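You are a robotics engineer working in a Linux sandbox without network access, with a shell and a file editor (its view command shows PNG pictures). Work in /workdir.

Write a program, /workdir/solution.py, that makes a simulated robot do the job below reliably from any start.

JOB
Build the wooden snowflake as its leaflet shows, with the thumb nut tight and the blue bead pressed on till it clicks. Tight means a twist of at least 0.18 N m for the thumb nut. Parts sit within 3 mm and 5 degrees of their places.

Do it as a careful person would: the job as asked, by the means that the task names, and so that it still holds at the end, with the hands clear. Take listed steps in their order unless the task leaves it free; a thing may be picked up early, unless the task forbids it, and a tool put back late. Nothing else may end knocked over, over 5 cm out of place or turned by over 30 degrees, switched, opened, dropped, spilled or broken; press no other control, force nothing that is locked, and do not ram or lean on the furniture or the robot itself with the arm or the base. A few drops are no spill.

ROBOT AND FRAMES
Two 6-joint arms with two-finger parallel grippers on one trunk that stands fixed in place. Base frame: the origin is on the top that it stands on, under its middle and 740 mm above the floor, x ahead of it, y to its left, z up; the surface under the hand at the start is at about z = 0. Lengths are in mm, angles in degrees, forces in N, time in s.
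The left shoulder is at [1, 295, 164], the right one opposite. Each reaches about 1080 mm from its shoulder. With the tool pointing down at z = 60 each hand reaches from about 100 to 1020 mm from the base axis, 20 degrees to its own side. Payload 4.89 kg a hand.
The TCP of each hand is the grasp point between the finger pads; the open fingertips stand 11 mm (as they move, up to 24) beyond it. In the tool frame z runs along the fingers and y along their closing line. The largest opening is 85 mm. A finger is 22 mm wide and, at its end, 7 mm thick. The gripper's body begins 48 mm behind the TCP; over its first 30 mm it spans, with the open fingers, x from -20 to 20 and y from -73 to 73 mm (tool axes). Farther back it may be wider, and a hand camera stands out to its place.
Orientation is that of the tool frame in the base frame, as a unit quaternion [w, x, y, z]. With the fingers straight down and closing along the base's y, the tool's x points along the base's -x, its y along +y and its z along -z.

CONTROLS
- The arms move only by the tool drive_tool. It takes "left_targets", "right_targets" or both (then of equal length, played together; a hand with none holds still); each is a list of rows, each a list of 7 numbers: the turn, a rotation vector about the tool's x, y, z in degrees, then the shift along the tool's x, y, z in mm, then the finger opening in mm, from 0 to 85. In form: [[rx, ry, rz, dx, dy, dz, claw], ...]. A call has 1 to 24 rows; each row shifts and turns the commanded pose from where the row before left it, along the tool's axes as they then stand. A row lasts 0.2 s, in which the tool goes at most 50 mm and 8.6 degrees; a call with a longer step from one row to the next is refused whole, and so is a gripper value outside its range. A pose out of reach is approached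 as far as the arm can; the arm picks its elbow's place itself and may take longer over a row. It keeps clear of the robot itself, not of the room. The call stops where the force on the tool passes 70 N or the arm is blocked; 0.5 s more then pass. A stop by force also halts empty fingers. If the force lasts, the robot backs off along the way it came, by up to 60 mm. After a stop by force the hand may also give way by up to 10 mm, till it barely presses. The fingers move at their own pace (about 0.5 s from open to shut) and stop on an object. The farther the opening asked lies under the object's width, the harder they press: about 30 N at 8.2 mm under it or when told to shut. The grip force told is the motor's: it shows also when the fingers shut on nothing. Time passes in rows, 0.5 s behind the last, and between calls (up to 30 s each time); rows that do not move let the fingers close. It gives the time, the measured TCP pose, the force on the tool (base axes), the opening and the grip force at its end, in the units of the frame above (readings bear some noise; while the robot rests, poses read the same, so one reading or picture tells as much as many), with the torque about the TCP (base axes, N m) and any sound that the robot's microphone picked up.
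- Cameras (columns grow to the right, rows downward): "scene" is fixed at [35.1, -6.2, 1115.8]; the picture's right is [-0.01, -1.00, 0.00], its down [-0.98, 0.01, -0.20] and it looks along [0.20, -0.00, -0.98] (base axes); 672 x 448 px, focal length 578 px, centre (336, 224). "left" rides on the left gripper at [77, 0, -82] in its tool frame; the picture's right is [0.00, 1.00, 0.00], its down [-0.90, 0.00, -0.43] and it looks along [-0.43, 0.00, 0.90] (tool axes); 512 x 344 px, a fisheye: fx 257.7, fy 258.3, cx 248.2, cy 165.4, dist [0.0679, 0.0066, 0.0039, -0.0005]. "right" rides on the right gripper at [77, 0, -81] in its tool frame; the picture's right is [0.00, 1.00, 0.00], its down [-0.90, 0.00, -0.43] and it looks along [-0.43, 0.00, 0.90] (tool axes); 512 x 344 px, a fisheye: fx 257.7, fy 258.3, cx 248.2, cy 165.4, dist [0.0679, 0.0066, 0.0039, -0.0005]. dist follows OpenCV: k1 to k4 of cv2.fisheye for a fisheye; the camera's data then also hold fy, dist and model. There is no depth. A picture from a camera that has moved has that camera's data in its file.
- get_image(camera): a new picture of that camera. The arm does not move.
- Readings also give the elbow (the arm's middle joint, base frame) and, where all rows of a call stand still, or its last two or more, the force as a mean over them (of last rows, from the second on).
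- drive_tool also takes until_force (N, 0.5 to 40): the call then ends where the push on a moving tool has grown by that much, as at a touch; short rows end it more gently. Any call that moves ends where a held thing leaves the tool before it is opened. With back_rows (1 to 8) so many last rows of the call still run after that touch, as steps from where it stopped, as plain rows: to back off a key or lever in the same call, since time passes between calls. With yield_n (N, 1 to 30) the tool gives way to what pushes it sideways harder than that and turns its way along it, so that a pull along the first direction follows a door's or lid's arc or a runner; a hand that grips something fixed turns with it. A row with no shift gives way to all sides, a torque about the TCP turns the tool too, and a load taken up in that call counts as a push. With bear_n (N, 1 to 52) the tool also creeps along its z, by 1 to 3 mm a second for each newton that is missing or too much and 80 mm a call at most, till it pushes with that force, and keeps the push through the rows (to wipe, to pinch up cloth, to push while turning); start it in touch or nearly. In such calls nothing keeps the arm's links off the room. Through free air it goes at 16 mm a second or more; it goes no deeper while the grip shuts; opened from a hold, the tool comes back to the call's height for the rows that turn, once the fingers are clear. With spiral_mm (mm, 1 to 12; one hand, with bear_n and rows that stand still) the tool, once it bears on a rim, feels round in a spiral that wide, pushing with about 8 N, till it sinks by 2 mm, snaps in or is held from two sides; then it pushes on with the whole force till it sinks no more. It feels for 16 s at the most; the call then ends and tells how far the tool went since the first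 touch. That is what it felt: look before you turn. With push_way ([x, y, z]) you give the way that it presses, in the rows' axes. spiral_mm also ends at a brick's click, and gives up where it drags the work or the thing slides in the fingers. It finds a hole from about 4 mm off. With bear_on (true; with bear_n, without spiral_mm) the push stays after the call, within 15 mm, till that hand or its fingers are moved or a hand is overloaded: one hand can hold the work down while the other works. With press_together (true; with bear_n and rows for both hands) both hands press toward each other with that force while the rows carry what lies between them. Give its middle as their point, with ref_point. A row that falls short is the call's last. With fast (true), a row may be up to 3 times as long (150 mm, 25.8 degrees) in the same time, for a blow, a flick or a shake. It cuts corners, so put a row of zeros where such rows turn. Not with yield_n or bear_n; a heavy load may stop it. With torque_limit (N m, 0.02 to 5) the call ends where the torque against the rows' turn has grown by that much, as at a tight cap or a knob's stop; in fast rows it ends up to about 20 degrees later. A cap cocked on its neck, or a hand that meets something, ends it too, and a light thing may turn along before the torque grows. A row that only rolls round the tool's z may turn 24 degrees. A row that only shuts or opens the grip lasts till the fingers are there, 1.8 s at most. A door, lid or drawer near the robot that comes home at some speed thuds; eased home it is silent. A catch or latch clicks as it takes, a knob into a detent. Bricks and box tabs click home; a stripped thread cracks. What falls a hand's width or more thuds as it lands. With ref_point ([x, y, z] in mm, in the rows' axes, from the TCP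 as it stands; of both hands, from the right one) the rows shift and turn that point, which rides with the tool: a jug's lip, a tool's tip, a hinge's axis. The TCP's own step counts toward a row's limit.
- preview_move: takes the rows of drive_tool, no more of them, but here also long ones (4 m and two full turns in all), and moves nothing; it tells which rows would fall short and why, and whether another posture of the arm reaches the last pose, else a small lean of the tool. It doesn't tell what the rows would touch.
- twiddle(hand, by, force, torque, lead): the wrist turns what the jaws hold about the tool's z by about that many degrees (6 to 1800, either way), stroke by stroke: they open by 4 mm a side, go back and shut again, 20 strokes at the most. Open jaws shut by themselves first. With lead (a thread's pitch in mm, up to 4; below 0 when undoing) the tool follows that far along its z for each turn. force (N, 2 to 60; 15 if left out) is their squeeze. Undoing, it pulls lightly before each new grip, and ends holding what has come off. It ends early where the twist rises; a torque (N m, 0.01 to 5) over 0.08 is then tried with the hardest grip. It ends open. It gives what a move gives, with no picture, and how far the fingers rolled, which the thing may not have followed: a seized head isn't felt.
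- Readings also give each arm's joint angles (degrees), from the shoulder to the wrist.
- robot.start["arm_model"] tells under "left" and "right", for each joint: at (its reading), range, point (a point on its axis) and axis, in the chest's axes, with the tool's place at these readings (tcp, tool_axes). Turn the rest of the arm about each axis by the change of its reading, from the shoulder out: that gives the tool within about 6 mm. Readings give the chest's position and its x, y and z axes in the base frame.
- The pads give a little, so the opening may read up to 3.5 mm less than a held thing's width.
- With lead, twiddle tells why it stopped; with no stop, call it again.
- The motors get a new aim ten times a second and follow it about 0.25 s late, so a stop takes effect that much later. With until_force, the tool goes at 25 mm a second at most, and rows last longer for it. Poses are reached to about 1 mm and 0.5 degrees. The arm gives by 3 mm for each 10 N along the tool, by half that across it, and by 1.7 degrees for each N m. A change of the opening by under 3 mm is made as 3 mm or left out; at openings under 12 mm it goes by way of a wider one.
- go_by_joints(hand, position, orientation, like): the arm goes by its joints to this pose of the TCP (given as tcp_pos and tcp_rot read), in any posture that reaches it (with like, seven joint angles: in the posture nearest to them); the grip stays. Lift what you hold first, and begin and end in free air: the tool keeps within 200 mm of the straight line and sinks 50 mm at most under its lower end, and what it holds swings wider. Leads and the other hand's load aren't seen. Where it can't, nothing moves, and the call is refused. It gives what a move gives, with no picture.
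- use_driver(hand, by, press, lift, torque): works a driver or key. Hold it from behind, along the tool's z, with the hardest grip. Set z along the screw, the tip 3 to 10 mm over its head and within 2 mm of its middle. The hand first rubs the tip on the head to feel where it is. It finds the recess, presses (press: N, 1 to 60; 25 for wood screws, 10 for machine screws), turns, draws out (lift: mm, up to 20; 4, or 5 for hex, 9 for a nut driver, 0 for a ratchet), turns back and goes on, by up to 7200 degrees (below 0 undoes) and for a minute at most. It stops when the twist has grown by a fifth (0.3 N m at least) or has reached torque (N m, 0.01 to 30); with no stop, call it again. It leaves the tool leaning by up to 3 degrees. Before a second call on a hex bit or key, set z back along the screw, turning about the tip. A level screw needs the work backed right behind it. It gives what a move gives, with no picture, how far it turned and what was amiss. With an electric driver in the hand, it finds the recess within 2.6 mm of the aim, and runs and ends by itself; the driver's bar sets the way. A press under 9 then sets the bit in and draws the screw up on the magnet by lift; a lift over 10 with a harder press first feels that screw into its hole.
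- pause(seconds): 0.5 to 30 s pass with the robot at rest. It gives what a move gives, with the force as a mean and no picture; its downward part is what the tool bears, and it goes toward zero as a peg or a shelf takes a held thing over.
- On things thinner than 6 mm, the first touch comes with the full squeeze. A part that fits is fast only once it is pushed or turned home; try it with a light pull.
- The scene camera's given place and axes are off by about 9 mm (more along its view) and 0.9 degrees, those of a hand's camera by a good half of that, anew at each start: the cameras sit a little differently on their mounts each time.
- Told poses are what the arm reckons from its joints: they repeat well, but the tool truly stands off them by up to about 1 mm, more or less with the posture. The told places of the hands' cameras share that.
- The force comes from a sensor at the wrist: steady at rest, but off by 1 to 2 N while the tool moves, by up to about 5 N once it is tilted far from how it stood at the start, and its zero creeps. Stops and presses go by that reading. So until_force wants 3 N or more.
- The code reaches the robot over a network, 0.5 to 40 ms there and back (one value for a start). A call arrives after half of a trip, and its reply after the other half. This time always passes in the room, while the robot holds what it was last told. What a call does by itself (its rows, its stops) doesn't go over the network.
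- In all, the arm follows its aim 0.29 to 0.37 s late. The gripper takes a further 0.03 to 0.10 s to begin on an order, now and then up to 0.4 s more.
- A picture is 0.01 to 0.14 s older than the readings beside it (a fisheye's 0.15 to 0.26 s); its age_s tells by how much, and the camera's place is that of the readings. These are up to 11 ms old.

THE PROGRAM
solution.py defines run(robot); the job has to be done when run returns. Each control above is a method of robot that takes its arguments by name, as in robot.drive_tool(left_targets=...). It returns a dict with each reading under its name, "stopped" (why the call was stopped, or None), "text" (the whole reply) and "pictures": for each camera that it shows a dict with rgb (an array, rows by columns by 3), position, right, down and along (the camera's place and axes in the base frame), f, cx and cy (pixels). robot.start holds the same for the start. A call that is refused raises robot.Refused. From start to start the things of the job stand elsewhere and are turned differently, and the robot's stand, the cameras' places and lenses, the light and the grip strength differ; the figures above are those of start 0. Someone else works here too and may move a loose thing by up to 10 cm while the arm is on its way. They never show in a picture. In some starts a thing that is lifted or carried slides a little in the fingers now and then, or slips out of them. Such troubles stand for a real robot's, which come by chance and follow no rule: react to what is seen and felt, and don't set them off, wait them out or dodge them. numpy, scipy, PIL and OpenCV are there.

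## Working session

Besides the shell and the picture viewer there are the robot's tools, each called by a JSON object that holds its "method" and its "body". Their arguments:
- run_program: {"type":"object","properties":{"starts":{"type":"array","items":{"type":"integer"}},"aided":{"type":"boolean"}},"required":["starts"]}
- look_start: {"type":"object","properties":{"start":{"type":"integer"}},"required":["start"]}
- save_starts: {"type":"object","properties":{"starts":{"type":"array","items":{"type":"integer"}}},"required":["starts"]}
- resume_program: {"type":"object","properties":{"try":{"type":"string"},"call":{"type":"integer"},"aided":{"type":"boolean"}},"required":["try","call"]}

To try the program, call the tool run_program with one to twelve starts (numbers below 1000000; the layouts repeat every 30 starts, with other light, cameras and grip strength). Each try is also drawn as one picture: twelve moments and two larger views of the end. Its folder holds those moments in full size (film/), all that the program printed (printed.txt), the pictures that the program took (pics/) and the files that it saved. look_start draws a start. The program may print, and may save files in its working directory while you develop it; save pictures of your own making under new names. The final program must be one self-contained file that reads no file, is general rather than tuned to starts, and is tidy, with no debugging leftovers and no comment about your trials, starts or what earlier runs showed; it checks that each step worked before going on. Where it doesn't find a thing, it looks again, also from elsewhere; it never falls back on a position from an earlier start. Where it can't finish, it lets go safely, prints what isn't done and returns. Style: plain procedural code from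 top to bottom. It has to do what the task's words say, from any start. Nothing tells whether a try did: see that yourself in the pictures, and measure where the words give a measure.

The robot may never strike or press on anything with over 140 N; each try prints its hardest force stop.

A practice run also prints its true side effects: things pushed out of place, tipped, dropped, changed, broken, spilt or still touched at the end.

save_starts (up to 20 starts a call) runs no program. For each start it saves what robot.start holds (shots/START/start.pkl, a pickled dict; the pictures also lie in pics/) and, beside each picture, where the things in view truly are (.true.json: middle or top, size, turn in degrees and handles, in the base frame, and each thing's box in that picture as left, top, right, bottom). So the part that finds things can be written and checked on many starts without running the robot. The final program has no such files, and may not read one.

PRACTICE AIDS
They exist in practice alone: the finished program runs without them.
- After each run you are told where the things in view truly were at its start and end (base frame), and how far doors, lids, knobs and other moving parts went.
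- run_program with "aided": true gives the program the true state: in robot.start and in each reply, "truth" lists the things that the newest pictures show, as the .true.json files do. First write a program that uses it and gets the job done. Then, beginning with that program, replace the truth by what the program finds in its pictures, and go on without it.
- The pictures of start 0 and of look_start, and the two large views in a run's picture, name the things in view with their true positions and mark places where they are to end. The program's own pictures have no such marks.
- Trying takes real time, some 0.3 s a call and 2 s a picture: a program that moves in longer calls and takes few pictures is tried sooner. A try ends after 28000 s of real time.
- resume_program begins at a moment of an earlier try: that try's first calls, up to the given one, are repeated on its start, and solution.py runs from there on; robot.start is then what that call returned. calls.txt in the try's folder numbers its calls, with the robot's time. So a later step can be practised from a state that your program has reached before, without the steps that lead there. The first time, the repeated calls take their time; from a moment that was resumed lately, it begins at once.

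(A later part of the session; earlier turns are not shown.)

```bash
cd /workdir && sed -n 520,1040p solution.py
```

```text
CLUTTER_HEIGHT = 65
MAST = np.array([[0, 0, z, 55] for z in range(0, 171, 34)]
                + [[-0.216 * (z - 170), 0, z, 45] for z in range(200, 900, 40)], float)

state = {}


class Setback(Exception):
    """A step went wrong and may be tried again."""


class OutOfReach(Setback):
    """No pose was found for a step; it may be tried again with narrower margins."""


def other(hand):
    return "right" if hand == "left" else "left"


def painted(flat, margin):
    """The map's cells that lie within this margin of these discs."""
    cells = np.zeros(MAP.shape[:2], np.uint8)
    for row, column, radius in np.round((flat - [MAP_X[0], MAP_Y[0], -margin]) / CELL).astype(int).tolist():
        cv2.circle(cells, (column, row), radius, 1, -1)
    return cells > 0


def on_map(layer, places):
    cells = np.round((places[..., :2] - MAP[0, 0, :2]) / CELL).astype(int)
    return layer[tuple(np.moveaxis(np.clip(cells, 0, np.array(layer.shape) - 1), -1, 0))]


def update_room():
    """Places the walls where the mat was seen to end, and a leaning leaflet wherever it ends early.

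    Any other broad patch that is neither mat nor a part of the kit is clutter, to be kept clear of.
    """
    patches = ndimage.label(ndimage.binary_opening(state["mat"], np.ones((6, 2))))[0]
    mat = patches == np.argmax(np.bincount(patches[patches > 0]))
    depth = np.where(mat, MAP_X[:, None], MAP_X[0]).max(0)
    back, right = ndimage.median_filter(depth, 9).max() + CELL / 2, MAP_Y[mat.any(0)][0] - CELL / 2
    strange = state["seen"] & ~state["mat"] & ~state["explained"] & (MAP[..., 0] < back) & (MAP[..., 1] > right)
    foot, leaflets = back - LEAFLET_DEPTH, []
    for columns, in ndimage.find_objects(ndimage.label(ndimage.median_filter(depth, 3) < foot + 30)[0]):
        if np.ptp(MAP_Y[columns]) > 130:
            front = np.clip(np.percentile(depth[columns], 70) + CELL / 2, foot - 40, foot + 3)
            leaflets.append((front, MAP_Y[columns][0] - CELL / 2, MAP_Y[columns][-1] + CELL / 2))
            strange[MAP_X > front - 10, columns] = False
    clutter = cv2.morphologyEx(strange.astype(np.uint8), cv2.MORPH_CLOSE, np.ones((7, 7)))
    clutter = cv2.morphologyEx(clutter, cv2.MORPH_OPEN, np.ones((13, 13)))
    state["room"] = {"back": back, "right": right, "leaflets": leaflets,
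                     "clutter": CELL * np.clip(cv2.distanceTransform(1 - clutter, cv2.DIST_L2, 5) - 2, 0, 200)}


def room_gap(balls):
    """How far each ball (x, y, z, radius) keeps from the walls, the leaflets and the clutter."""
    x, y, z, radius = np.moveaxis(balls, -1, 0)
    room, slope = state["room"], heading(-LEAFLET_LEAN)
    free = np.minimum.reduce([room["back"] - x, y - room["right"],
                              np.hypot(on_map(room["clutter"], balls), np.maximum(z - CLUTTER_HEIGHT, 0))])
    for front, low, high in room["leaflets"]:
        ahead = np.maximum((front - x) * slope[0] - z * slope[1], z - LEAFLET_HEIGHT)
        beside = np.maximum(low - y, y - high)
        outside = np.hypot(np.maximum(ahead, 0), np.maximum(beside, 0))
        free = np.minimum(free, outside + np.minimum(np.maximum(ahead, beside), 0))
    return free - radius


# ---------------------------------------------------------------- the arms of the robot

SIDE = {"left": -1.0, "right": 1.0}
JOINT_LOW, JOINT_HIGH = np.array([-165, -90, 12, -60, 15, -171]), np.array([165, 108, 160, 268, 165, 171])
NOTHING, NOWHERE = np.zeros((0, 4)), np.zeros((0, 3))    # no balls, no discs


def shoulder(hand):
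    return np.array([60, -420 * SIDE[hand], 164.0])


def tool_down(yaw, lean=0.0, way=0.0):
    """Tool axes with the camera on the side opposite yaw, and the wrist leaning towards way."""
    yaw, lean, way = np.broadcast_arrays(yaw, lean, way)
    return turn(lean[..., None] * heading(way + 90.0)) @ turn(yaw[..., None] * UP) * [-1, 1, -1]


def wrist_frame(hand, position, along):
    """The wrist's middle, the arm's heading and its plane's normal, and the last but one joint's axis."""
    wrist = position - 242 * along
    out = wrist - shoulder(hand)
    offset = np.arcsin(np.minimum(134 / np.hypot(out[..., 0], out[..., 1]), 1))
    forward = heading(bearing(out) - SIDE[hand] * np.degrees(offset))
    normal = SIDE[hand] * np.cross(UP, forward)
    return wrist, forward, normal, unit(-SIDE[hand] * np.cross(normal, along))


def wrist_roll(hand, position, axes):
    zero = -wrist_frame(hand, position, axes[..., 2])[3]
    sine = (np.cross(zero, axes[..., 0]) * axes[..., 2]).sum(-1)
    return SIDE[hand] * np.degrees(np.arctan2(sine, (zero * axes[..., 0]).sum(-1)))


def string(start, end, count, radius):
    """Balls strung from start to end."""
    start, end = np.broadcast_arrays(start, end)
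    middles = start[..., None, :] + np.linspace(0, 1, count)[:, None] * (end - start)[..., None, :]
    return np.concatenate([middles, 0 * middles[..., :1] + radius], -1)


def pedestal(hand):
    return np.vstack([string(shoulder(hand) - 164 * UP, shoulder(hand) - 100 * UP, 3, 75),
                      string(shoulder(hand) - 60 * UP, shoulder(hand) + 20 * UP, 3, 60)])


def on_tool(position, axes, balls):
    middles = position[..., None, :] + balls[:, :3] @ np.swapaxes(axes, -1, -2)
    return np.concatenate([middles, 0 * middles[..., :1] + balls[:, 3:]], -1)


def arm_shape(hand, position, axes, width):
    """The arm at these poses as balls (upper arm, forearm, wrist, fingers) and its margin to the joints' ends."""
    along = axes[..., 2]
    wrist, forward, normal, axis = wrist_frame(hand, position, along)
    base, bend = shoulder(hand), wrist - 100 * axis
    out, up = ((bend - base) * forward).sum(-1), bend[..., 2] - base[2]
    elbow = np.arccos(np.clip((out ** 2 + up ** 2 - 425 ** 2 - 392 ** 2) / (2 * 425 * 392), -1, 1))
    lift = np.arctan2(out, up) - np.arctan2(392 * np.sin(elbow), 425 + 392 * np.cos(elbow))
    pitch = (np.arctan2((axis * forward).sum(-1), axis[..., 2]) + np.pi / 2) % (2 * np.pi)
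    joints = np.stack([SIDE[hand] * bearing(forward), np.degrees(lift), np.degrees(elbow),
                       np.degrees(lift + elbow + np.pi - pitch), np.degrees(np.arccos((normal * along).sum(-1))),
                       wrist_roll(hand, position, axes)], -1)
    margin = np.minimum(joints - JOINT_LOW, JOINT_HIGH - joints).min(-1)
    margin = np.minimum(4 * margin, np.linalg.norm((wrist - base)[..., :2], axis=-1) - 170)

    top = base + 425 * (np.sin(lift)[..., None] * forward + np.cos(lift)[..., None] * UP)
    upper = np.concatenate([string(base + 70 * normal, base + 150 * normal, 2, 62),
                            string(base + 138 * normal, top + 138 * normal, 8, 53)[..., 1:, :]], -2)
    fore = np.concatenate([string(top + 30 * normal, top + 147 * normal, 3, 56),
                           string(top + 7 * normal, bend - 127 * normal, 9, 41)[..., 1:-1, :]], -2)
    gripper = np.array([(0, 0, -215, 42), (0, 0, -175, 42), (0, 0, -135, 42), (0, 0, -95, 42), (78, 0, -92, 27),
                        (45, 0, -105, 22), (0, -48, -58, 24), (0, 0, -58, 24), (0, 48, -58, 24)], float)
    distal = np.concatenate([string(bend - 140 * normal, bend, 4, 42), string(bend + 50 * axis, wrist, 2, 42),
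                             on_tool(position, axes, gripper)], -2)
    fingers = np.array([(0, side * (width / 2 + y), fingertip(width) - z, radius) for side in (-1, 1)
                        for y, z, radius in ((1, 8, 11), (5, 28, 13), (14, 50, 17))])
    return upper, fore, distal, on_tool(position, axes, fingers), margin


def margins(hand, position, axes, width=85.0, neighbour=None, load=NOTHING):
    """What room is left at these poses; below zero the arm does not reach or comes too near something.

    The columns are for the room's things, the joints' ends, the arm itself, the rest of the robot and the table.
    neighbour is the other hand's pose, its parking pose if left out; load is balls in the tool's frame.
    The room's things get a wider berth after a knock, and the robot's own parts after it has refused to pass them.
    """
    upper, fore, distal, fingers, margin = arm_shape(hand, position, axes, width)
    load = on_tool(position, axes, load)
    ends = np.concatenate([fingers, load], -2)
    links = np.concatenate([upper, fore, distal], -2)
    whole = np.concatenate([links, ends], -2)
    beside = arm_shape(other(hand), *(neighbour or state["parking"][other(hand)]), 85.0)[:4]
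    room = [room_gap(links).min(-1) - 14, room_gap(fingers).min(-1) - 4, room_gap(load).min(-1, initial=1e3) - 4]
    itself = [gap(distal, upper) - 38, gap(ends, upper) - 25,
              gap(distal, pedestal(hand)) - 42, gap(ends, pedestal(hand)) - 25]
    robot = [gap(whole, beside[0]) - 44, gap(whole, np.vstack([*beside[1:], pedestal(other(hand))])) - 30,
             gap(whole, MAST) - 20]
    return np.stack([np.min(room, 0) - 15 * state["knocks"], margin, np.min(itself, 0) - state["caution"],
                     np.min(robot, 0) - state["caution"], (links[..., 2] - links[..., 3]).min(-1) - 22], -1)


def clearance(*arguments):
    return margins(*arguments).min(-1)


def in_sight(place, cells, hand, pose):
    """Which of these places a camera sees past the robot's own parts, with this hand at this pose."""
    upper, fore = arm_shape(hand, *pose, 85.0)[:2]
    beside = arm_shape(other(hand), *state["aim"][other(hand)], 85.0)[:3]
    balls = np.vstack([upper, fore, *beside, MAST, pedestal("left"), pedestal("right")])
    middles = balls[:, :3] - place
    along = unit(cells - place) @ middles.T
    return ~((along > 0) & ((middles ** 2).sum(1) - along ** 2 < (balls[:, 3] + 15) ** 2)).any(-1)


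def choose_parking():
    """For each hand a high pose that leaves the middle of the table to the other."""
    for hand in HANDS:
        angle, radius = (a.ravel() for a in np.meshgrid(np.arange(-60, 61, 10.0), np.arange(340, 501, 40.0)))
        positions = point(shoulder(hand), 420) + radius[:, None] * heading(-SIDE[hand] * angle)
        axes = tool_down(-SIDE[hand] * angle)
        upper, fore, distal, _, margin = arm_shape(hand, positions, axes, 85.0)
        free = np.minimum(margin, room_gap(np.concatenate([upper, fore, distal], -2)).min(-1) - 20)
        best = np.argmax(5 * np.minimum(free, 15) - np.abs(angle - 30) - np.abs(radius - 420) / 10)
        state["parking"][hand] = positions[best], axes[best]


# ---------------------------------------------------------------- moving

CARRY = 30.0    # how far above the table a part is carried


def reading(hand, name):
    return np.array(state["reply"][f"{hand}_{name}"], float)


def measured(hand):
    return reading(hand, "tcp_pos"), Rotation.from_quat(np.roll(reading(hand, "tcp_rot"), -1)).as_matrix()


def opening(hand):
    return min(float(reading(hand, "gripper_width")), 85.0)


def pause(seconds=0.5):
    state["reply"] = state["robot"].pause(seconds=seconds)


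def between(start, end, step, degrees):
    """Poses on the straight way from start to end, no more than this step and this turn apart."""
    offset, rotation = end[0] - start[0], turn_between(start[1], end[1])
    count = int(max(np.linalg.norm(offset) / step, np.linalg.norm(rotation) / degrees)) + 1
    return [(start[0] + s * offset, start[1] @ turn(s * rotation)) for s in np.arange(1, count + 1) / count]


def row(start, end, width):
    return np.r_[turn_between(start[1], end[1]), (end[0] - start[0]) @ start[1], width].tolist()


def drive(hand, poses, width=None, **options):
    """Takes the hand through these poses, a row for each, and tells whether it got to the last."""
    if width is not None:
        state["width"][hand] = float(np.clip(width, 0, 85))
    rows, last = [], state["aim"][hand]
    for goal in poses:
        rotation = turn_between(last[1], goal[1])
        most = 8.5 if np.abs(rotation[:2]).max() > 1e-3 else 23
        for pose in between(last, goal, 49, most):
            rows.append(row(last, pose, state["width"][hand]))
            last = pose
    for first in range(0, len(rows), 24):
        reply = state["reply"] = state["robot"].drive_tool(**{f"{hand}_targets": rows[first:first + 24]}, **options)
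        state["clicked"] |= bool(re.search("heard:.*(click|snap)", reply["text"]))
        state["caution"] += 7 * ("would meet" in reply["text"])
        state["knocks"] += bool(re.search("passed its limit|was blocked", reply["stopped"] or ""))
        if reply["stopped"] or "out of reach" in reply["text"]:
            state["aim"][hand] = measured(hand)
            return False
    state["aim"][hand] = last
    return True


def glide(hand, pose, width=None, step=40.0, **options):
    """A straight move."""
    return drive(hand, between(state["aim"][hand], pose, step, 8), width, **options)


def shift(hand, offset, width=None, **options):
    position, axes = state["aim"][hand]
    return glide(hand, (position + offset, axes), width, **options)


def set_fingers(hand, width):
    return shift(hand, 0 * UP, width)


def lower_to(hand, height, force):
    """Goes straight down to this height; tells whether it got there without being resisted."""
    return shift(hand, (height - measured(hand)[0][2]) * UP, step=3.0, until_force=force)


def settle(hand, pose, width=None, tolerance=0.8):
    """A straight move, trimmed by the hand's readings."""
    arrived = glide(hand, pose, width)
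    for _ in range(3):
        if not arrived:
            raise Setback("the hand was stopped short")
        position, axes = measured(hand)
        offset, rotation = pose[0] - position, turn_between(axes, pose[1])
        if np.abs(offset).max() < tolerance and np.abs(rotation).max() < 0.6:
            return
        arrived = glide(hand, (state["aim"][hand][0] + offset, state["aim"][hand][1] @ turn(rotation)))


def as_config(hand, pose):
    """A pose as position, lean and wrist roll, scaled alike; straight lines in these never wind the wrist up."""
    position, axes = pose
    swing = np.cross(axes[:, 2], UP)
    swing *= np.degrees(np.arccos(np.clip(-axes[2, 2], -1, 1))) / (np.linalg.norm(swing) + 1e-12)
    yaw = bearing(-turn(-swing) @ axes[:, 0])
    roll = wrist_roll(hand, position, axes)
    roll += wrap(SIDE[hand] * (bearing(wrist_frame(hand, position, -UP)[1]) - yaw) - roll)
    return np.array([*position, *(4 * turn(-yaw * UP) @ swing)[:2], 2 * roll])


def as_poses(hand, configs):
    positions = configs[..., :3]
    yaw = bearing(wrist_frame(hand, positions, -UP)[1]) - SIDE[hand] * configs[..., 5] / 2
    return positions, turn(yaw[..., None] * UP) @ turn(point(configs[..., 3:5]) / 4) * [-1, 1, -1]


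def allowed(hand, position, axes, width):
    """Asks the robot whether it would bring the hand down to this pose; it judges by the fingers as they stand."""
    if abs(opening(hand) - width) > 3:
        set_fingers(hand, width)
    ends = [as_config(hand, pose) for pose in (state["aim"][hand], (position + 40 * UP, axes))]
    poses = [state["aim"][hand], *zip(*as_poses(hand, np.linspace(*ends, 8)[1:])), (position, axes)]
    rows = [row(a, b, width) for a, b in zip(poses, poses[1:])]
    return not re.search(r"short: row [\d, ]*[78]", state["robot"].preview_move(**{f"{hand}_targets": rows})["text"])


def load_balls(hand):
    """What the hand holds, as balls in the tool's frame."""
    held = state["held"]
    if not held or held["hand"] != hand:
        return NOTHING
    flat = discs(held["kind"], (0, 0, 0))
    if len(flat) == 1 and flat[0, 2] > 20:
        flat = np.c_[circle(flat[0, 2] - 12, 10), np.full(10, 14)]
    return np.c_[(point(flat, 6) - held["position"]) @ held["axes"], flat[:, 2]]


def travel_room(hand, configs, width):
    """The margins on a way through the air: wider to the room's things, and also above the parts and the stud."""
    positions, axes = as_poses(hand, configs)
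    load = load_balls(hand)
    fingers = arm_shape(hand, positions, axes, width)[3]
    low = np.concatenate([fingers, on_tool(positions, axes, load)], -2)
    studs = np.array([[*hub["pose"][:2], 42, 16] for hub in things("hub")]).reshape(-1, 4)
    return np.c_[margins(hand, positions, axes, width, state["aim"][other(hand)], load) - [12, 0, 0, 0, 0],
                 low[..., 2].min(-1) - CARRY - 1, gap(low, studs)]


def way_costs(nodes):
    """The cost of each straight way between these configs. A load is best kept low, and over bare mat."""
    lengths = np.linalg.norm(nodes[:, None] - nodes, axis=-1)
    if not state["held"]:
        return lengths + 20
    over = on_map(painted(footprints(), 25), np.linspace(nodes[:, None, :2], nodes[None, :, :2], 24)).mean(0)
    return lengths + 20 + 4 * np.abs(nodes[:, None, 2] - nodes[:, 2]) + 3 * over * apart(nodes[:, None], nodes)


def plan(hand, goal, width):
    """The corners of a free way to the goal. It may begin and end in a tight spot, but not linger there."""
    ends = np.array([as_config(hand, state["aim"][hand]), as_config(hand, goal)])
    tight = np.minimum(travel_room(hand, ends, width), 0) - 1.5

    def free(a, b):
        line = np.linspace(a, b, int(np.linalg.norm(b - a) / 10) + 2)
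        least = tight + 0.12 * np.linalg.norm(line[:, None] - ends, axis=-1)[..., None]
        return np.all(travel_room(hand, line, width) >= np.minimum(least.min(1), -1.5))

    if free(*ends) and way_costs(ends)[0, 1] < np.linalg.norm(ends[1] - ends[0]) + 150:
        return ends
    rng = state["random"]
    for spread in (90, 220, 50):
        vias = ends[0] + np.clip(rng.uniform(-0.2, 1.2, (300, 1)), 0, 1) * (ends[1] - ends[0])
        scale = spread * rng.uniform(0.2, 1.5, (300, 1))
        vias += scale * rng.normal(size=vias.shape) * [1, 1, 0, 0.2, 0.2, 0.4]
        vias[:, 2] += rng.exponential(scale[:, 0]) * (rng.random(300) < 0.6)
        nodes = np.vstack([ends, vias[travel_room(hand, vias, width).min(1) > 2][:130]])
        cost, checked = way_costs(nodes), set()
        while len(checked) < 900:
            before = dijkstra(cost, indices=1, return_predecessors=True)[1]
            way = [0]
            while way[-1] > 1 or len(way) == 1:
                way.append(before[way[-1]])
            if way[-1] < 0:
                break
            for a, b in zip(way, way[1:]):
                if (a, b) not in checked:
                    checked |= {(a, b), (b, a)}
                    if not free(nodes[a], nodes[b]):
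                        cost[a, b] = cost[b, a] = 0
                        break
            else:
                return nodes[way]
    raise Setback(f"no free way for the {hand} hand")


def follow(hand, goal, width):
    """Drives a planned way, slower with a load or where it is narrow, halting at each corner so as not to cut it."""
    widest = opening(hand) if width is None else max(opening(hand), width)
    corners, poses = plan(hand, goal, widest), []
    for a, b in zip(corners, corners[1:]):
        line = np.linspace(a, b, 61)
        positions, axes = as_poses(hand, line)
        rows = np.maximum(np.linalg.norm(np.diff(positions, axis=0), axis=1) / (24 if state["held"] else 45),
                          np.linalg.norm(turn_between(axes[:-1], axes[1:]), axis=1) / 8)
        rows = np.r_[0, np.cumsum(rows * np.where(travel_room(hand, line[1:], widest)[:, 0] < 12, 2, 1) + 1e-6)]
        shares = np.interp(np.linspace(0, rows[-1], int(rows[-1]) + 2)[1:], rows, np.linspace(0, 1, 61))
        poses += poses[-1:] + list(zip(*as_poses(hand, a + shares[:, None] * (b - a))))
    if not drive(hand, poses, width):
        reason = state["reply"]["stopped"] or "out of reach"
        raise Setback("the part slipped out" if "left the tool" in reason else f"the {hand} hand was stopped: {reason}")
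    position, axes = measured(hand)
    if np.abs(position - goal[0]).max() > 1.2 or np.abs(turn_between(axes, goal[1])).max() > 0.7:
        state["aim"][hand] = position, axes


def park(hand):
    if np.linalg.norm(state["aim"][hand][0] - state["parking"][hand][0]) > 15:
        follow(hand, state["parking"][hand], None)


def back_off(hand):
    """Draws a hand that is close to a shoulder or the mast a little way out."""
    position, axes = state["aim"][hand]
    post = min((shoulder("left"), shoulder("right"), MAST[0]), key=lambda post: apart(post, position))
    offset = 35 * unit(point(position) - point(post))
    if apart(post, position) < 300 and margins(hand, position + offset, axes, opening(hand))[0] > -5:
        shift(hand, offset)


def travel(hand, goal, width=None):
    """Takes the hand through the air to the goal, with the other hand parked."""
    park(other(hand))
    follow(hand, goal, width)


def effort(hand, positions, axes):
    """A rough cost of getting the hand to these poses."""
    position, now = state["aim"][hand]
    rolling = np.abs(wrist_roll(hand, positions, axes) - wrist_roll(hand, position, now))
    swapping = np.linalg.norm(state["aim"][other(hand)][0] - state["parking"][other(hand)][0]) > 15
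    return np.maximum(np.linalg.norm(positions - position, axis=-1) / 4, 1.2 * rolling) + 200 * swapping


def nearest_hand(place):
    """The hand to look at this place with: the nearer one, and now and then the other if there are setbacks."""
    hand = min(HANDS, key=lambda hand: apart(state["aim"][hand][0], place))
    return other(hand) if state["tries"] % 3 == 2 else hand


# ---------------------------------------------------------------- keeping track of the parts

def things(*kinds):
    return [thing for thing in state["things"] if thing["kind"] in kinds]


def sort_of(thing):
    """Which part of the kit a thing is, however it lies."""
    return thing["kind"].split()[-1]


def the_hub():
    if not things("hub"):
        raise Setback("the hub is not on the list")
    return things("hub")[0]


def hub_pose():
    return the_hub()["pose"]


def footprint(thing):
    arms = state["filled"] if thing["kind"] == "hub" else ()
    return np.vstack([discs(thing["kind"], thing["pose"])]
                     + [discs(pocket_kind(k), pocket_pose(thing["pose"], k)) for k in arms])


def footprints(but=None):
    return np.vstack([NOWHERE] + [footprint(thing) for thing in state["things"] if thing is not but])


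def forget(thing, reach=150):
    """Strikes a part from the list; its surroundings are then worth a look. What is built is only marked."""
    if thing["kind"] == "hub" and state["filled"]:
        state["astray"] = True
        return
    state["things"] = [t for t in state["things"] if t is not thing]
    state["wanted"][apart(MAP, thing["pose"]) < reach] = 6.0
    earlier = [t for t in state["lost"] if t["kind"] != thing["kind"] or apart(t["pose"], thing["pose"]) > 100]
    state["lost"], state["looks"] = [thing] + earlier, 0


def look(hand):
    pause()
    picture = state["robot"].get_image(camera=hand)["pictures"][hand]
    view = make_view(picture, measured(hand), opening(hand), state["mount"][hand], state["colour"][hand])
    return {**view, "hand": hand}


def observe(view):
    """Brings the map and the list of loose parts up to date; returns the parts seen."""
    pixels, distance = project(view, MAP), np.linalg.norm(MAP - view["position"], axis=-1)
    clear = sample(view, "clear", pixels) > 0.99
    mat = clear & (sample(view, "sure mat", pixels) > 0.9)
    close = clear & (distance < min(2 * view["position"][2], 520))
    close[close] = in_sight(view["position"], MAP[close], view["hand"], view["pose"])
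    state["bare"] = (state["bare"] & ~close) | (mat & (distance < 800))    # mat, when last seen
    state["mat"] |= state["bare"]
    state["seen"] |= close

    for thing in state["things"]:
        along = point(discs(thing["kind"], thing["pose"]), FACE[thing["kind"]])
        spots = project(view, along[:, None] + point(circle(4, 4)))
        bare = sample(view, "mat", spots) * sample(view, "clear", spots)
        if bare.mean() > 0.7 and np.linalg.norm(along[0] - view["position"]) < 1.3 * thing["distance"] + 150:
            forget(thing)

    built = things("hub") if state["filled"] else []
    kinds = ["lying bead"] * any(lost["kind"] in SKIN for lost in state["lost"])
    kinds += [kind for kind in COUNT if state["loose"][kind]]
    seen = detect(view, kinds, np.vstack([NOWHERE] + [footprint(hub) for hub in built]))
    for new in seen:
        state["remote"] = np.minimum(state["remote"], apart(MAP, new["pose"]))
        state["explained"] |= painted(footprint(new), 20)
        rivals = [t for t in state["things"] if gap(footprint(t), footprint(new)) < (-10 if t["kind"] == "hub" else -3)
                  or (t["kind"] == new["kind"] and apart(t["pose"], new["pose"]) < 25)]
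        if not any(t["kind"] == new["kind"] and t["distance"] < 0.7 * new["distance"]
                   and apart(t["pose"], new["pose"]) < 5 for t in rivals):
            state["things"] = [t for t in state["things"] if not any(t is r for r in rivals)] + [new]
            for rival in rivals:
                if apart(rival["pose"], new["pose"]) > 25:
                    forget(rival)

    state["wanted"][close & ndimage.binary_erosion(clear, iterations=14)] *= 0.2
    state["wanted"][close & ndimage.binary_erosion(mat, iterations=2)] = 0
    update_room()
    return seen
```

```bash
cd /workdir && sed -n 1040,1560p solution.py
```

```text
def viewing_pose(hand, target, axes, distance, aside=0.0):
    """The pose with these axes from which the camera has the target well in view."""
    sight = unit(np.array([-0.32, aside, 1.0]))
    return target - axes @ state["camera"][hand][0] - np.asarray(distance)[..., None] * (axes @ sight), axes


def next_viewpoint():
    """The hand and pose that show the most of what is still worth a look."""
    cells, wanted = MAP[::3, ::3].reshape(-1, 3), state["wanted"][::3, ::3].ravel().copy()
    fixed = np.vstack([MAST[:1], pedestal("left")[:1], pedestal("right")[:1]])[:, [0, 1, 3]]
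    wanted *= ~on_map(painted(np.vstack([footprints(), fixed]), 10), cells)
    wanted *= np.where(room_gap(np.c_[cells, np.zeros(len(cells))]) > 0, 1, 0.15)
    wanted *= (cells[:, 0] < state["room"]["back"] + 20) & (cells[:, 1] > state["room"]["right"] - 20)
    islands = ndimage.binary_closing(state["mat"], iterations=6) & ~state["mat"]
    wanted = (wanted + 1e-4) * (np.exp(-(state["remote"] / 230) ** 2) * (1 + 30 * islands))[::3, ::3].ravel()
    rng, options = state["random"], []
    cells = cells[rng.choice(len(cells), 400, p=wanted / wanted.sum())]
    for hand in HANDS:
        axes = tool_down(rng.uniform(0, 360, 400), rng.uniform(0, 30, 400), rng.uniform(0, 360, 400))
        positions, _ = viewing_pose(hand, cells, axes, rng.uniform(220, 400, 400))
        handy = (positions > [150, -np.inf, 120]).all(1) & (SIDE[hand] * positions[:, 1] < 120)
        good = np.flatnonzero(handy & (clearance(hand, positions, axes) > 20))[:120]
        for i, cost in zip(good, effort(hand, positions[good], axes[good])):
            place = positions[i] + axes[i] @ state["camera"][hand][0]
            local = (cells - place) @ axes[i] @ state["camera"][hand][1]
            shown = (np.abs(local[:, 0]) < 1.05 * local[:, 2]) & (np.abs(local[:, 1] / local[:, 2] + 0.2) < 0.36)
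            shown &= np.linalg.norm(local, axis=1) < min(1.8 * place[2], 480)
            shown &= in_sight(place, cells, hand, (positions[i], axes[i]))
            options.append((shown.sum() / (350 + cost), hand, (positions[i], axes[i])))
    if not options:
        raise Setback("no place to look from")
    return max(options, key=lambda option: option[0])[1:]


def missing(*kinds):
    return [kind for kind in kinds if len(things(kind)) < state["loose"][kind]]


def look_around():
    hand, pose = next_viewpoint()
    travel(hand, pose, 85)
    state["views"] = state["views"][-11:] + [look(hand)]
    observe(state["views"][-1])
    return state["views"][-1]


def view_of(hand, target, distance, roll=None, aside=0.0):
    """A picture of the target from as upright a pose as can be had, near this roll of the wrist if given."""
    yaw, lean, way = (a.ravel() for a in np.meshgrid(np.arange(0, 360, 15.0), (0, 15, 30), np.arange(0, 360, 45.0)))
    positions, axes = viewing_pose(hand, target, tool_down(yaw, lean, way), distance, aside)
    cost = effort(hand, positions, axes) if roll is None else 3 * np.abs(wrist_roll(hand, positions, axes) - roll)
    cost = cost + 10 * lean + state["random"].uniform(0, 60 * state["tries"], len(cost))
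    good = np.flatnonzero(clearance(hand, positions, axes) > 8)
    park(other(hand))
    for radius, i in itertools.product((50, 15), good[np.argsort(cost[good])]):
        place = positions[i] + axes[i] @ state["camera"][hand][0]
        if in_sight(place, target + point(circle(radius, 6)), hand, (positions[i], axes[i])).all():
            travel(hand, (positions[i], axes[i]), 85)
            return look(hand)
    raise OutOfReach(f"the {hand} hand cannot look there")


def any_view_of(hand, target, distance, roll=None):
    """The same, by the other hand if this one has no place to look from."""
    try:
        return view_of(hand, target, distance, roll)
    except OutOfReach:
        return view_of(other(hand), target, distance, roll)


def sight_hub(view):
    """Lists the hub if it is in the picture of a camera that may sit far off along its line of sight."""
    for depth in (0, 10, -10, 20, -20):
        aim(view, np.array([0, 0, depth, 0, 0, 0]))
        for hub in detect(view, ["hub"], NOWHERE):
            state["things"] = [t for t in state["things"] if t["kind"] != "hub"] + [hub]
            return True
    return False


def calibrate(hand):
    """Finds how the hand's camera truly sits, from views of the hub from all sides."""
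    if not things("hub") and not any(sight_hub(look_around()) for _ in range(16)):
        state["wanted"] += 0.5
        raise Setback("not found: hub")
    rolls = np.linspace(-140, 140, 5) * (-1 if wrist_roll(hand, *state["aim"][hand]) > 0 else 1)
    points, normals = CONTOUR["hub"]
    sightings = []
    for roll, distance, aside in zip(rolls, (240, 170, 240, 170, 190), (0.3, -0.3, -0.3, 0.3, 0)):
        view = view_of(hand, point(hub_pose(), 12), distance, roll, aside)
        if sight_hub(view):
            state["views"].append(view)
            full = fit_outline(view, "hub", hub_pose(), slack=8, reaches=(6, 5, 3, 2, 1.5))[0]
            sightings.append((view, *find_edges(view, "light", points, normals, full, 1.5), full[2]))
    if len(sightings) < 4:
        forget(the_hub())
        raise Setback("the hub was not where it had been")

    def misfit(q):
        errors = [q[:6] / [8, 8, 8, 1, 1, 1], q[10:] / 0.02]
        for (view, edges, across, _, usable, yaw), stray in zip(sightings, q[10:].reshape(-1, 3)):
            aim(view, q[:6])
            hub = posed(points, [q[6], q[7], yaw + wrap(q[8] - yaw, 45), FACE["hub"], 0, 0]) + stray
            errors.append((((edges - project(view, hub)) * across).sum(1) - q[9])[usable])
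        return np.concatenate(errors)

    first = np.r_[state["mount"][hand], hub_pose(), 0.25, np.zeros(3 * len(sightings))]
    result = least_squares(misfit, least_squares(misfit, first).x, loss="soft_l1", f_scale=0.3)
    if np.percentile(np.abs(result.fun), 85) > 0.6 or np.abs(result.x[10:]).max() > 1.2:
        raise Setback("the views of the hub do not agree")
    state["mount"][hand] = result.x[:6]
    the_hub()["pose"] = result.x[6:9]


def survey():
    """Reads the pictures so far anew, with the cameras calibrated."""
    state.update({name: np.zeros(MAP.shape[:2], bool) for name in ("bare", "mat", "seen", "explained")})
    state.update({"wanted": np.ones(MAP.shape[:2]), "things": [], "lost": []})
    state["remote"] = apart(MAP, measured("left")[0] / 2 + measured("right")[0] / 2)
    for view in state["first views"] + state["views"]:
        hand, (position, axes) = view["hand"], view["pose"]
        aim(view, state["mount"][hand])
        state["camera"][hand] = (view["position"] - position) @ axes, axes.T @ view["axes"]
        observe(view)
    choose_parking()


# ---------------------------------------------------------------- choosing grips and places

ALL_ROUND = range(0, 360, 10)

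# Where a part may be taken: along its axis, how wide it is there, how high the fingertips stay,
# and the turns of the tool against the part. The first of each kind, unturned, is the one to fit it with.
GRIPS = {
    "hub": [(0, 6, 28, ALL_ROUND)],
    "long": [(-5.8, 35.5, 1.5, (0, 180)), (46, 24.5, 1.5, (0, 180)), (-44, 10, 1.5, (0, 180)),
             (47, 24.5, 1.5, (25, 155, 205, 335))],
    "short": [(30, 19.5, 2.0, (0, 180)), (0, 15.6, 1.5, (0, 180)), (-28, 9, 1.5, (0, 180)),
              (0, 74.7, 1.5, (90, 270)), (30, 19.5, 1.5, (25, 155, 205, 335))],
    "cover": [(0, 34, 6.0, ALL_ROUND)],
    "nut": [(0, 27.5, 2.5, ALL_ROUND)],
    "bead": [(0, 18, 1.5, ALL_ROUND)],
    "lying bead": [(-2, 18, 1.5, (0, 180))],
}
LEANS = (0, -15, 15, -30, 30, 40, 50)    # of the wrist away from the camera's side
SQUEEZE = 9.0
HOVER = 30.0    # how far outside its pocket an arm is held to be measured


def grip_choices(kind, upright):
    """Grips as tool poses in the part's own frame, with the opening to come in with and a cost."""
    choices = []
    for number, (along, width, floor, turns) in enumerate(GRIPS[kind]):
        sideways = (0, -14, 14) if kind in ARMS and width < 17 else (0,)
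        for twist, lean, tilt, play in itertools.product(turns, LEANS, sideways, (14, 8)):
            fitting = lean == tilt == 0 and (SYMMETRY[kind] != 360 or number == twist == 0)
            if (upright and not fitting) or width + play > 85:
                continue
            axes = tool_down(twist) @ turn([0, lean, 0]) @ turn([tilt, 0, 0])
            drop = np.abs(axes[2]) @ [11, (width + play) / 2 + 7 * bool(tilt), 0]
            tips = np.array([along, 0, floor + drop]) + point(axes[:, 0]) * lean / 5.5
            choices.append({"position": tips - fingertip(width) * axes[:, 2], "axes": axes, "width": width,
                            "open": width + play, "along": along, "twist": twist, "lean": lean, "tilt": tilt,
                            "cost": abs(lean) * 4 + abs(tilt) * 25 + 40 * number + 60 * (play < 10)})
    return choices


def rolling_grips(kind):
    """A part's widest grips, each with the stance to let go in after rolling it onto its next side."""
    widest = max(grip[1] for grip in GRIPS[kind])
    ends = [grip for grip in grip_choices(kind, False) if grip["width"] == widest and grip["lean"] in (-30, 50)]
    return [{**grip, "release": {"position": end["position"], "axes": end["axes"]},
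             "spin": np.sign(end["lean"]) * grip["axes"][:, 1]}
            for grip, end in itertools.permutations(ends, 2)
            if (grip["twist"], grip["open"]) == (end["twist"], end["open"])]


def raised_grips(part):
    """Grips on a part that lies on top of others, with the fingertips just above those and above a cover's disc."""
    kind, grips = part["kind"], []
    floor = GRIPS[kind][0][2]
    for grip in grip_choices(kind, False):
        if grip["tilt"] or abs(grip["lean"]) > 20 or (kind in ARMS and grip["twist"] % 180):
            continue
        fingers = finger_discs(*grip_pose(grip, part["pose"]), grip["open"])
        beneath = max([FACE[t["kind"]] for t in state["things"] if gap(fingers, footprint(t)) < 2], default=0)
        top = np.interp(grip["along"] / LENGTH.get(kind, 1), (-0.5, 0.5), part["tops"])
        rise = max(top - TOP[kind] + 4 * (kind == "cover"), beneath + 1.5 - floor)
        if top - rise - floor > 4:
            grips.append({**grip, "position": grip["position"] + rise * UP, "cost": grip["cost"] + 40 * (rise - top)})
    return grips


def grip_pose(grip, pose):
    """The hand's pose for a grip on a part at this pose, or at many."""
    pose = np.asarray(pose, float)
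    spin = turn(pose[..., 2:3] * UP)
    return point(pose) + spin @ grip["position"], spin @ grip["axes"]


def finger_discs(position, axes, width):
    """Where the fingers' pads and backs come down, as far up as they can meet a part."""
    finger = [*itertools.product((-7.5, 0, 7.5), [4], (0, 14)), *itertools.product((-3, 3), [9], (6, 14))]
    balls = np.array([(x, side * (width / 2 + y), fingertip(width) - z, 4.5) for side in (-1, 1) for x, y, z in finger])
    return on_tool(position, axes, balls)[..., [0, 1, 3]]


def approach_room(hand, position, axes, width, others):
    """The least room left while the open hand comes down to these poses among the discs of other parts."""
    room = np.minimum(*(margins(hand, position + rise * UP, axes, width) for rise in (0, 40)))
    room = (room + state["leeway"] * np.array([0.25, 1, 1, 1, 0.3])).min(-1)
    return np.minimum(room, gap(finger_discs(position, axes, width), others) - 1.5 + state["leeway"] / 8)


def best_grips(thing, hands, grips, others=None):
    """Which of these grips can be had on the part, among the discs of others; cheapest first: cost, hand, grip."""
    if not grips:
        return []
    stacked = {key: np.array([grip[key] for grip in grips]) for key in ("position", "axes", "open")}
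    spin = turn(thing["pose"][2] * UP)
    positions, axes = point(thing["pose"]) + stacked["position"] @ spin.T, spin @ stacked["axes"]
    others, options = np.vstack([footprints(thing) if others is None else others, state["snags"]]), []
    for hand, width in itertools.product(hands, set(stacked["open"])):
        chosen = np.flatnonzero(stacked["open"] == width)
        room = approach_room(hand, positions[chosen], axes[chosen], width, others)
        costs = effort(hand, positions[chosen], axes[chosen]) + 15 * np.maximum(8 + state["leeway"] - room, 0)
        options += [(cost + grips[i]["cost"] + state["random"].uniform(0, 60 * state["tries"]), hand, grips[i])
                    for i, free, cost in zip(chosen, room, costs) if free > 0]
    options = sorted(options, key=lambda option: option[0])[:40]
    return [(cost, hand, grip) for cost, hand, grip in options
            if not state["leeway"] or allowed(hand, *grip_pose(grip, thing["pose"]), grip["open"])]


def served(hand, hubs):
    """For the hub at each of these poses, which pockets the hand can fill."""
    answers = []
    for pocket in range(16):
        grip = grip_choices(pocket_kind(pocket), True)[0]
        seat, hover = (grip_pose(grip, pocket_pose(hubs, pocket, out)) for out in (0, HOVER))
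        answers.append(np.minimum(clearance(hand, *seat, grip["open"]),
                                  clearance(hand, hover[0] + CARRY * UP, hover[1], grip["open"])) > 2)
    return np.stack(answers, -1)


def choose_site():
    """Where to build: where the hub lies if there is room and both hands reach, else the handiest such place."""
    hub = the_hub()
    places = grid(np.arange(200, 430, 25.0), np.arange(-450, 451, 25.0), 0).reshape(-1, 3) + hub["pose"][2] * UP
    places = np.vstack([hub["pose"], places])
    rim = point(places, 0)[:, None] + point(circle(FLAKE_RADIUS, 24), 6)
    rim = np.concatenate([rim, 0 * rim[..., :1]], -1)
    free = np.minimum(room_gap(rim).min(-1), gap(rim, np.vstack([MAST, pedestal("left"), pedestal("right")])))
    left, right = (served(hand, places) for hand in HANDS)
    crowd = sum(gap(np.c_[places[:, :2], np.full(len(places), FLAKE_RADIUS + 10)][:, None], footprint(t)) < 0
                for t in state["things"] if t is not hub)
    cost = (20 * np.maximum(12 - free, 0) + 100 * (~(left | right)).sum(1) + crowd + apart(places, hub["pose"]) / 200
            + np.maximum(14 - left.sum(1), 0) + np.maximum(14 - right.sum(1), 0))
    cost += (~on_map(state["mat"] | state["explained"], rim)).sum(1)
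    cost[0] -= 3
    return places[np.argmin(cost)]


def spare_places(thing, hands, grips=None):
    """Free poses for a part, off the building site, where one of these hands can take it again; best first.

    It is to be taken by one of these grips, or else by the one that it is fitted with.
    """
    kind, site, rng = thing["kind"], state["site"], state["random"]
    cells = MAP[state["bare"] & (MAP[..., 0] > 60) & (apart(MAP, site) < 560)]
    poses = cells[rng.integers(len(cells), size=4000)] + rng.uniform(0, 360, (4000, 1)) * UP
    flat = discs(kind, poses)
    bare = on_map(ndimage.distance_transform_edt(state["bare"]) * CELL, flat)
    taken = np.vstack([footprints(), [[*site[:2], FLAKE_RADIUS]]])
    free = np.minimum((bare - flat[..., 2]).min(-1) + 5, gap(flat, taken))
    poses, free = poses[free > 20][:700], free[free > 20][:700]
    grips = grips or grip_choices(kind, True)[:1]
    room = np.max([clearance(hand, *grip_pose(grip, poses), 85.0) for hand in hands for grip in grips], 0)
    cost = apart(poses, thing["pose"]) + apart(poses, site) / 2 + 6 * np.maximum(45 - np.minimum(free, room), 0)
    cost += np.abs(wrap(poses[:, 2] - thing["pose"][2])) / 2
    return poses[room > 10][np.argsort(cost[room > 10])]


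# ---------------------------------------------------------------- taking and putting down

def holding(hand, width):
    return abs(opening(hand) - width + 0.8) < 3.2 and reading(hand, "gripper_force") > 6


def held_pose():
    """The held part's pose and its height above the table, from the hand's readings."""
    held = state["held"]
    position, axes = measured(held["hand"])
    yaw = bearing((axes @ held["axes"].T)[:, 0])
    origin = position - turn(yaw * UP) @ held["position"]
    return np.array([*origin[:2], yaw]), origin[2]


def note_grip(pose, height):
    """Records how the hand stands to the held part, which is at this pose and height."""
    held, back = state["held"], turn(-pose[2] * UP)
    position, axes = measured(held["hand"])
    held["position"], held["axes"] = back @ (position - point(pose, height)), back @ axes


def carrying_pose(pose, height):
    position, axes = grip_pose(state["held"], pose)
    return position + height * UP, axes


def pick(hand, thing, grip, height=0.0):
    """From straight above, grips a part whose lowest end is at this height, and lifts it."""
    kind = thing["kind"]
    position, axes = grip_pose(grip, thing["pose"])
    settle(hand, (position + CARRY * UP, axes), grip["open"])
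    arrived = lower_to(hand, position[2], 9)
    if arrived:
        if abs(measured(hand)[0][2] - position[2]) > 0.7:
            shift(hand, (position[2] - measured(hand)[0][2]) * UP)
        set_fingers(hand, grip["width"] - SQUEEZE)
    if not arrived or not holding(hand, grip["width"]):
        set_fingers(hand, grip["open"])
        state["snags"] = np.vstack([state["snags"], finger_discs(position, axes, grip["open"])])
        forget(thing)
        raise Setback(f"the fingers {'missed' if arrived else 'met something beside'} the {kind} part")

    state["things"] = [t for t in state["things"] if t["kind"] != kind or apart(t["pose"], thing["pose"]) > 12]
    state["held"] = {**grip, "hand": hand, "kind": kind}
    position, axes = measured(hand)
    closing = unit(point(axes[:, 1]))
    tips = position + fingertip(grip["width"]) * axes[:, 2]
    gripped = point(thing["pose"]) + grip["along"] * heading(thing["pose"][2])
    note_grip(thing["pose"] + closing * (closing @ (tips - gripped)), height)
    if not shift(hand, CARRY * UP, step=15) or not holding(hand, grip["width"]):
        raise Setback(f"the {kind} part slipped out")


def seen_again(thing, view):
    """The part's pose in this picture, if it lies much as listed."""
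    period = SYMMETRY[thing["kind"]]
    for new in observe(view):
        turned = wrap(new["pose"][2] - thing["pose"][2], period) if period else 0
        if new["kind"] == thing["kind"] and apart(new["pose"], thing["pose"]) < 12 and abs(turned) < 30:
            return point(new["pose"], thing["pose"][2] + turned)
    return None


def take(hand, thing, grip):
    """Has a close look at a part on the list, then picks it up."""
    kind, target = thing["kind"], point(thing["pose"], FACE[thing["kind"]])
    position, axes = grip_pose(grip, thing["pose"])
    width = max(grip["open"], 65)
    stances = [viewing_pose(hand, target, axes, 180)[0], position + 60 * UP, position + 110 * UP]
    stances = [p for p in stances if p[2] > position[2] + 35 and clearance(hand, p, axes, width) > 0
               and kind != "lying bead"]    # only a view from above shows how the bead lies
    if stances:
        travel(hand, (stances[0], axes), width)
    pose = seen_again(thing, look(hand)) if stances else None
    direct = pose is not None
    pose = pose if direct else seen_again(thing, any_view_of(hand, target, 220))
    if pose is None:
        forget(thing)
        raise Setback(f"the {kind} part is not where it was")
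    thing = min(things(kind), key=lambda t: apart(t["pose"], pose))
    thing["pose"] = pose
    position, axes = grip_pose(grip, pose)
    if approach_room(hand, position, axes, grip["open"], footprints(thing)) < -1:
        raise Setback(f"no room for this grip on the {kind} part")
    if not direct:
        travel(hand, (position + CARRY * UP, axes), grip["open"])
    pick(hand, thing, grip)


def let_go(width=None):
    """Opens the fingers and draws the hand up."""
    held, state["held"] = state["held"], None
    set_fingers(held["hand"], width or held["open"])
    shift(held["hand"], 42 * UP)


def put_down(pose):
    held = state["held"]
    travel(held["hand"], carrying_pose(pose, CARRY))
    if not holding(held["hand"], held["width"]):
        raise Setback(f"the {held['kind']} part slipped out")
    lower_to(held["hand"], carrying_pose(pose, 0.3)[0][2], 8)
    state["things"].append({"kind": held["kind"], "pose": held_pose()[0], "distance": 400})
    let_go()


def first_fit(hand, grip, poses):
    """The first of these poses at which the hand can put a part down with this grip."""
    room = approach_room(hand, *grip_pose(grip, poses), grip["open"], footprints())
    return poses[np.argmax(room > 5)] if np.any(room > 5) else None


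def move_aside(parts, hands):
    """Moves one of these parts, or else a neighbour that hems it in, to where one of these hands can take it well."""
    near = [t for t in state["things"] if t["kind"] != "hub" and not any(t is part for part in parts)
            and any(gap(footprint(t), footprint(part)) < 25 for part in parts)]
    for thing in parts + near if hands else ():
        places = spare_places(thing, hands)
        for _, hand, grip in best_grips(thing, HANDS, grip_choices(thing["kind"], False)):
            if first_fit(hand, grip, places) is not None:
                take(hand, thing, grip)
                return put_aside(hands)
    raise OutOfReach(f"no {parts[0]['kind']} part can be reached")


def put_aside(hands=HANDS, grips=None):
    held = state["held"]
    place = first_fit(held["hand"], held, spare_places({**held, "pose": held_pose()[0]}, hands, grips))
    if place is None:
        raise Setback(f"no free place for the {held['kind']} part")
    put_down(place)


def recover():
    """After a setback: sets down what is still held, notes what was lost, and gets the hands into free air."""
    held = state["held"]
    for hand in HANDS:
        if not held and reading(hand, "gripper_force") > 6:
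            set_fingers(hand, opening(hand) + 8)
        rise = 25 + CARRY - measured(hand)[0][2] + (0 if held and held["hand"] == hand else 15)
        if things("hub") and apart(measured(hand)[0], hub_pose()) < 25:
            rise = 32 + STUD_TOP + 10 - measured(hand)[0][2]
        if rise > 3:
            shift(hand, rise * UP, step=15)
        if state["caution"]:
            back_off(hand)
    if held and holding(held["hand"], held["width"]):
        put_aside()
    elif held:
        forget({**held, "pose": held_pose()[0]})
        let_go()
    for hand in HANDS if state["leeway"] else ():
        park(hand)


def attempt(step, *arguments):
    """Repeats a step till it reports that it is done, recovering from setbacks."""
    state.update({"tries": 0, "caution": 0, "leeway": 0, "snags": NOWHERE})
    troubled = False
    for _ in range(120):
        try:
            if troubled:
                recover()
            troubled = False
            if step(*arguments) is not False:
                return
        except Setback as setback:
            state["tries"], troubled = state["tries"] + 1, True
            if isinstance(setback, OutOfReach):
                state.update({"leeway": min(state["leeway"] + 8, 32), "caution": 0, "snags": NOWHERE})
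            print(f"{step.__name__}: {setback}")
            if state["tries"] >= 12 or state["knocks"] >= 3:
                break
    raise Setback(f"{step.__name__} does not succeed")


# ---------------------------------------------------------------- parts that have fallen badly

def lift_off(part):
    """Takes a part that lies face up on or among others to the open mat."""
    posts = [[*t["pose"][:2], 22] for t in things("hub", "cover")]
    options = best_grips(part, HANDS, raised_grips(part), np.reshape(posts, (-1, 3)))
    if not options:
        raise OutOfReach(f"the fallen {part['kind']} part cannot be gripped")
    _, hand, grip = options[0]
    position, axes = grip_pose(grip, part["pose"])
    travel(hand, (position + CARRY * UP, axes), grip["open"])
    pick(hand, part, grip, max(part["tops"].min() - TOP[part["kind"]], 0))
    put_aside()


def roll_over(thing, way):
    """Rolls a fallen part onto its next side, not against this way, or else takes it to where it can be rolled."""
    kind, spin = thing["kind"], turn(thing["pose"][2] * UP)
    rolling = [grip for grip in rolling_grips(kind) if spin @ grip["spin"] @ way >= 0]
    plain = [grip for grip in grip_choices(kind, False) if abs(grip["along"]) < 5 and not grip["tilt"]]
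    options = best_grips(thing, HANDS, rolling) or best_grips(thing, HANDS, plain)
    if not options:
        raise OutOfReach(f"the fallen {kind} part cannot be gripped")
    _, hand, grip = options[0]
    if kind in ARMS:
        position, axes = grip_pose(grip, thing["pose"])
        travel(hand, (position + CARRY * UP, axes), grip["open"])
        pick(hand, thing, grip)
    else:
        take(hand, thing, grip)
    state["held"].update(grip.get("release", {}))
    put_aside(HANDS, rolling)
    state["rolled"] = turn(state["things"][-1]["pose"][2] * UP) @ grip.get("spin", way @ spin)
    forget(state["things"][-1])


def rescue(lost):
    """Looks from two sides at where a part was lost; if it is there but lies badly, it is put right."""
    kind, place = sort_of(lost), point(lost["pose"]) + point(state["random"].normal(0, min(8 * state["looks"], 35), 2))
    hand = nearest_hand(place)
    rolls = np.array([1, -1]) * np.copysign(90, wrist_roll(hand, *state["aim"][hand]))
    views = []
    for roll in rolls:
        views.append(any_view_of(hand, place, 230, roll))
        observe(views[-1])
        if not missing(kind) or (kind == "bead" and things("lying bead")):
            return
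    known = [t["pose"] for t in (things(kind) if kind in ARMS else things("hub", "cover", "nut"))]
    known += [pocket_pose(hub_pose(), k) for k in state["filled"] if pocket_kind(k) == kind]
    if kind != "hub" and np.linalg.norm(views[0]["position"] - views[1]["position"]) > 60:
        for part in detect_faces(views, kind, place):
            if (kind in ARMS and part["tops"].mean() > 17) or all(apart(part["pose"], pose) > 8 for pose in known):
                return lift_off(part)
    for pose in detect_bars(views, place, footprints()) if kind == "short" else ():
        return roll_over({"kind": kind, "pose": pose}, state["rolled"])


def gather():
    """Does one thing towards having all loose parts on the list and face up; tells whether that is so now."""
    wanting = missing(*COUNT)
    if not wanting:
```

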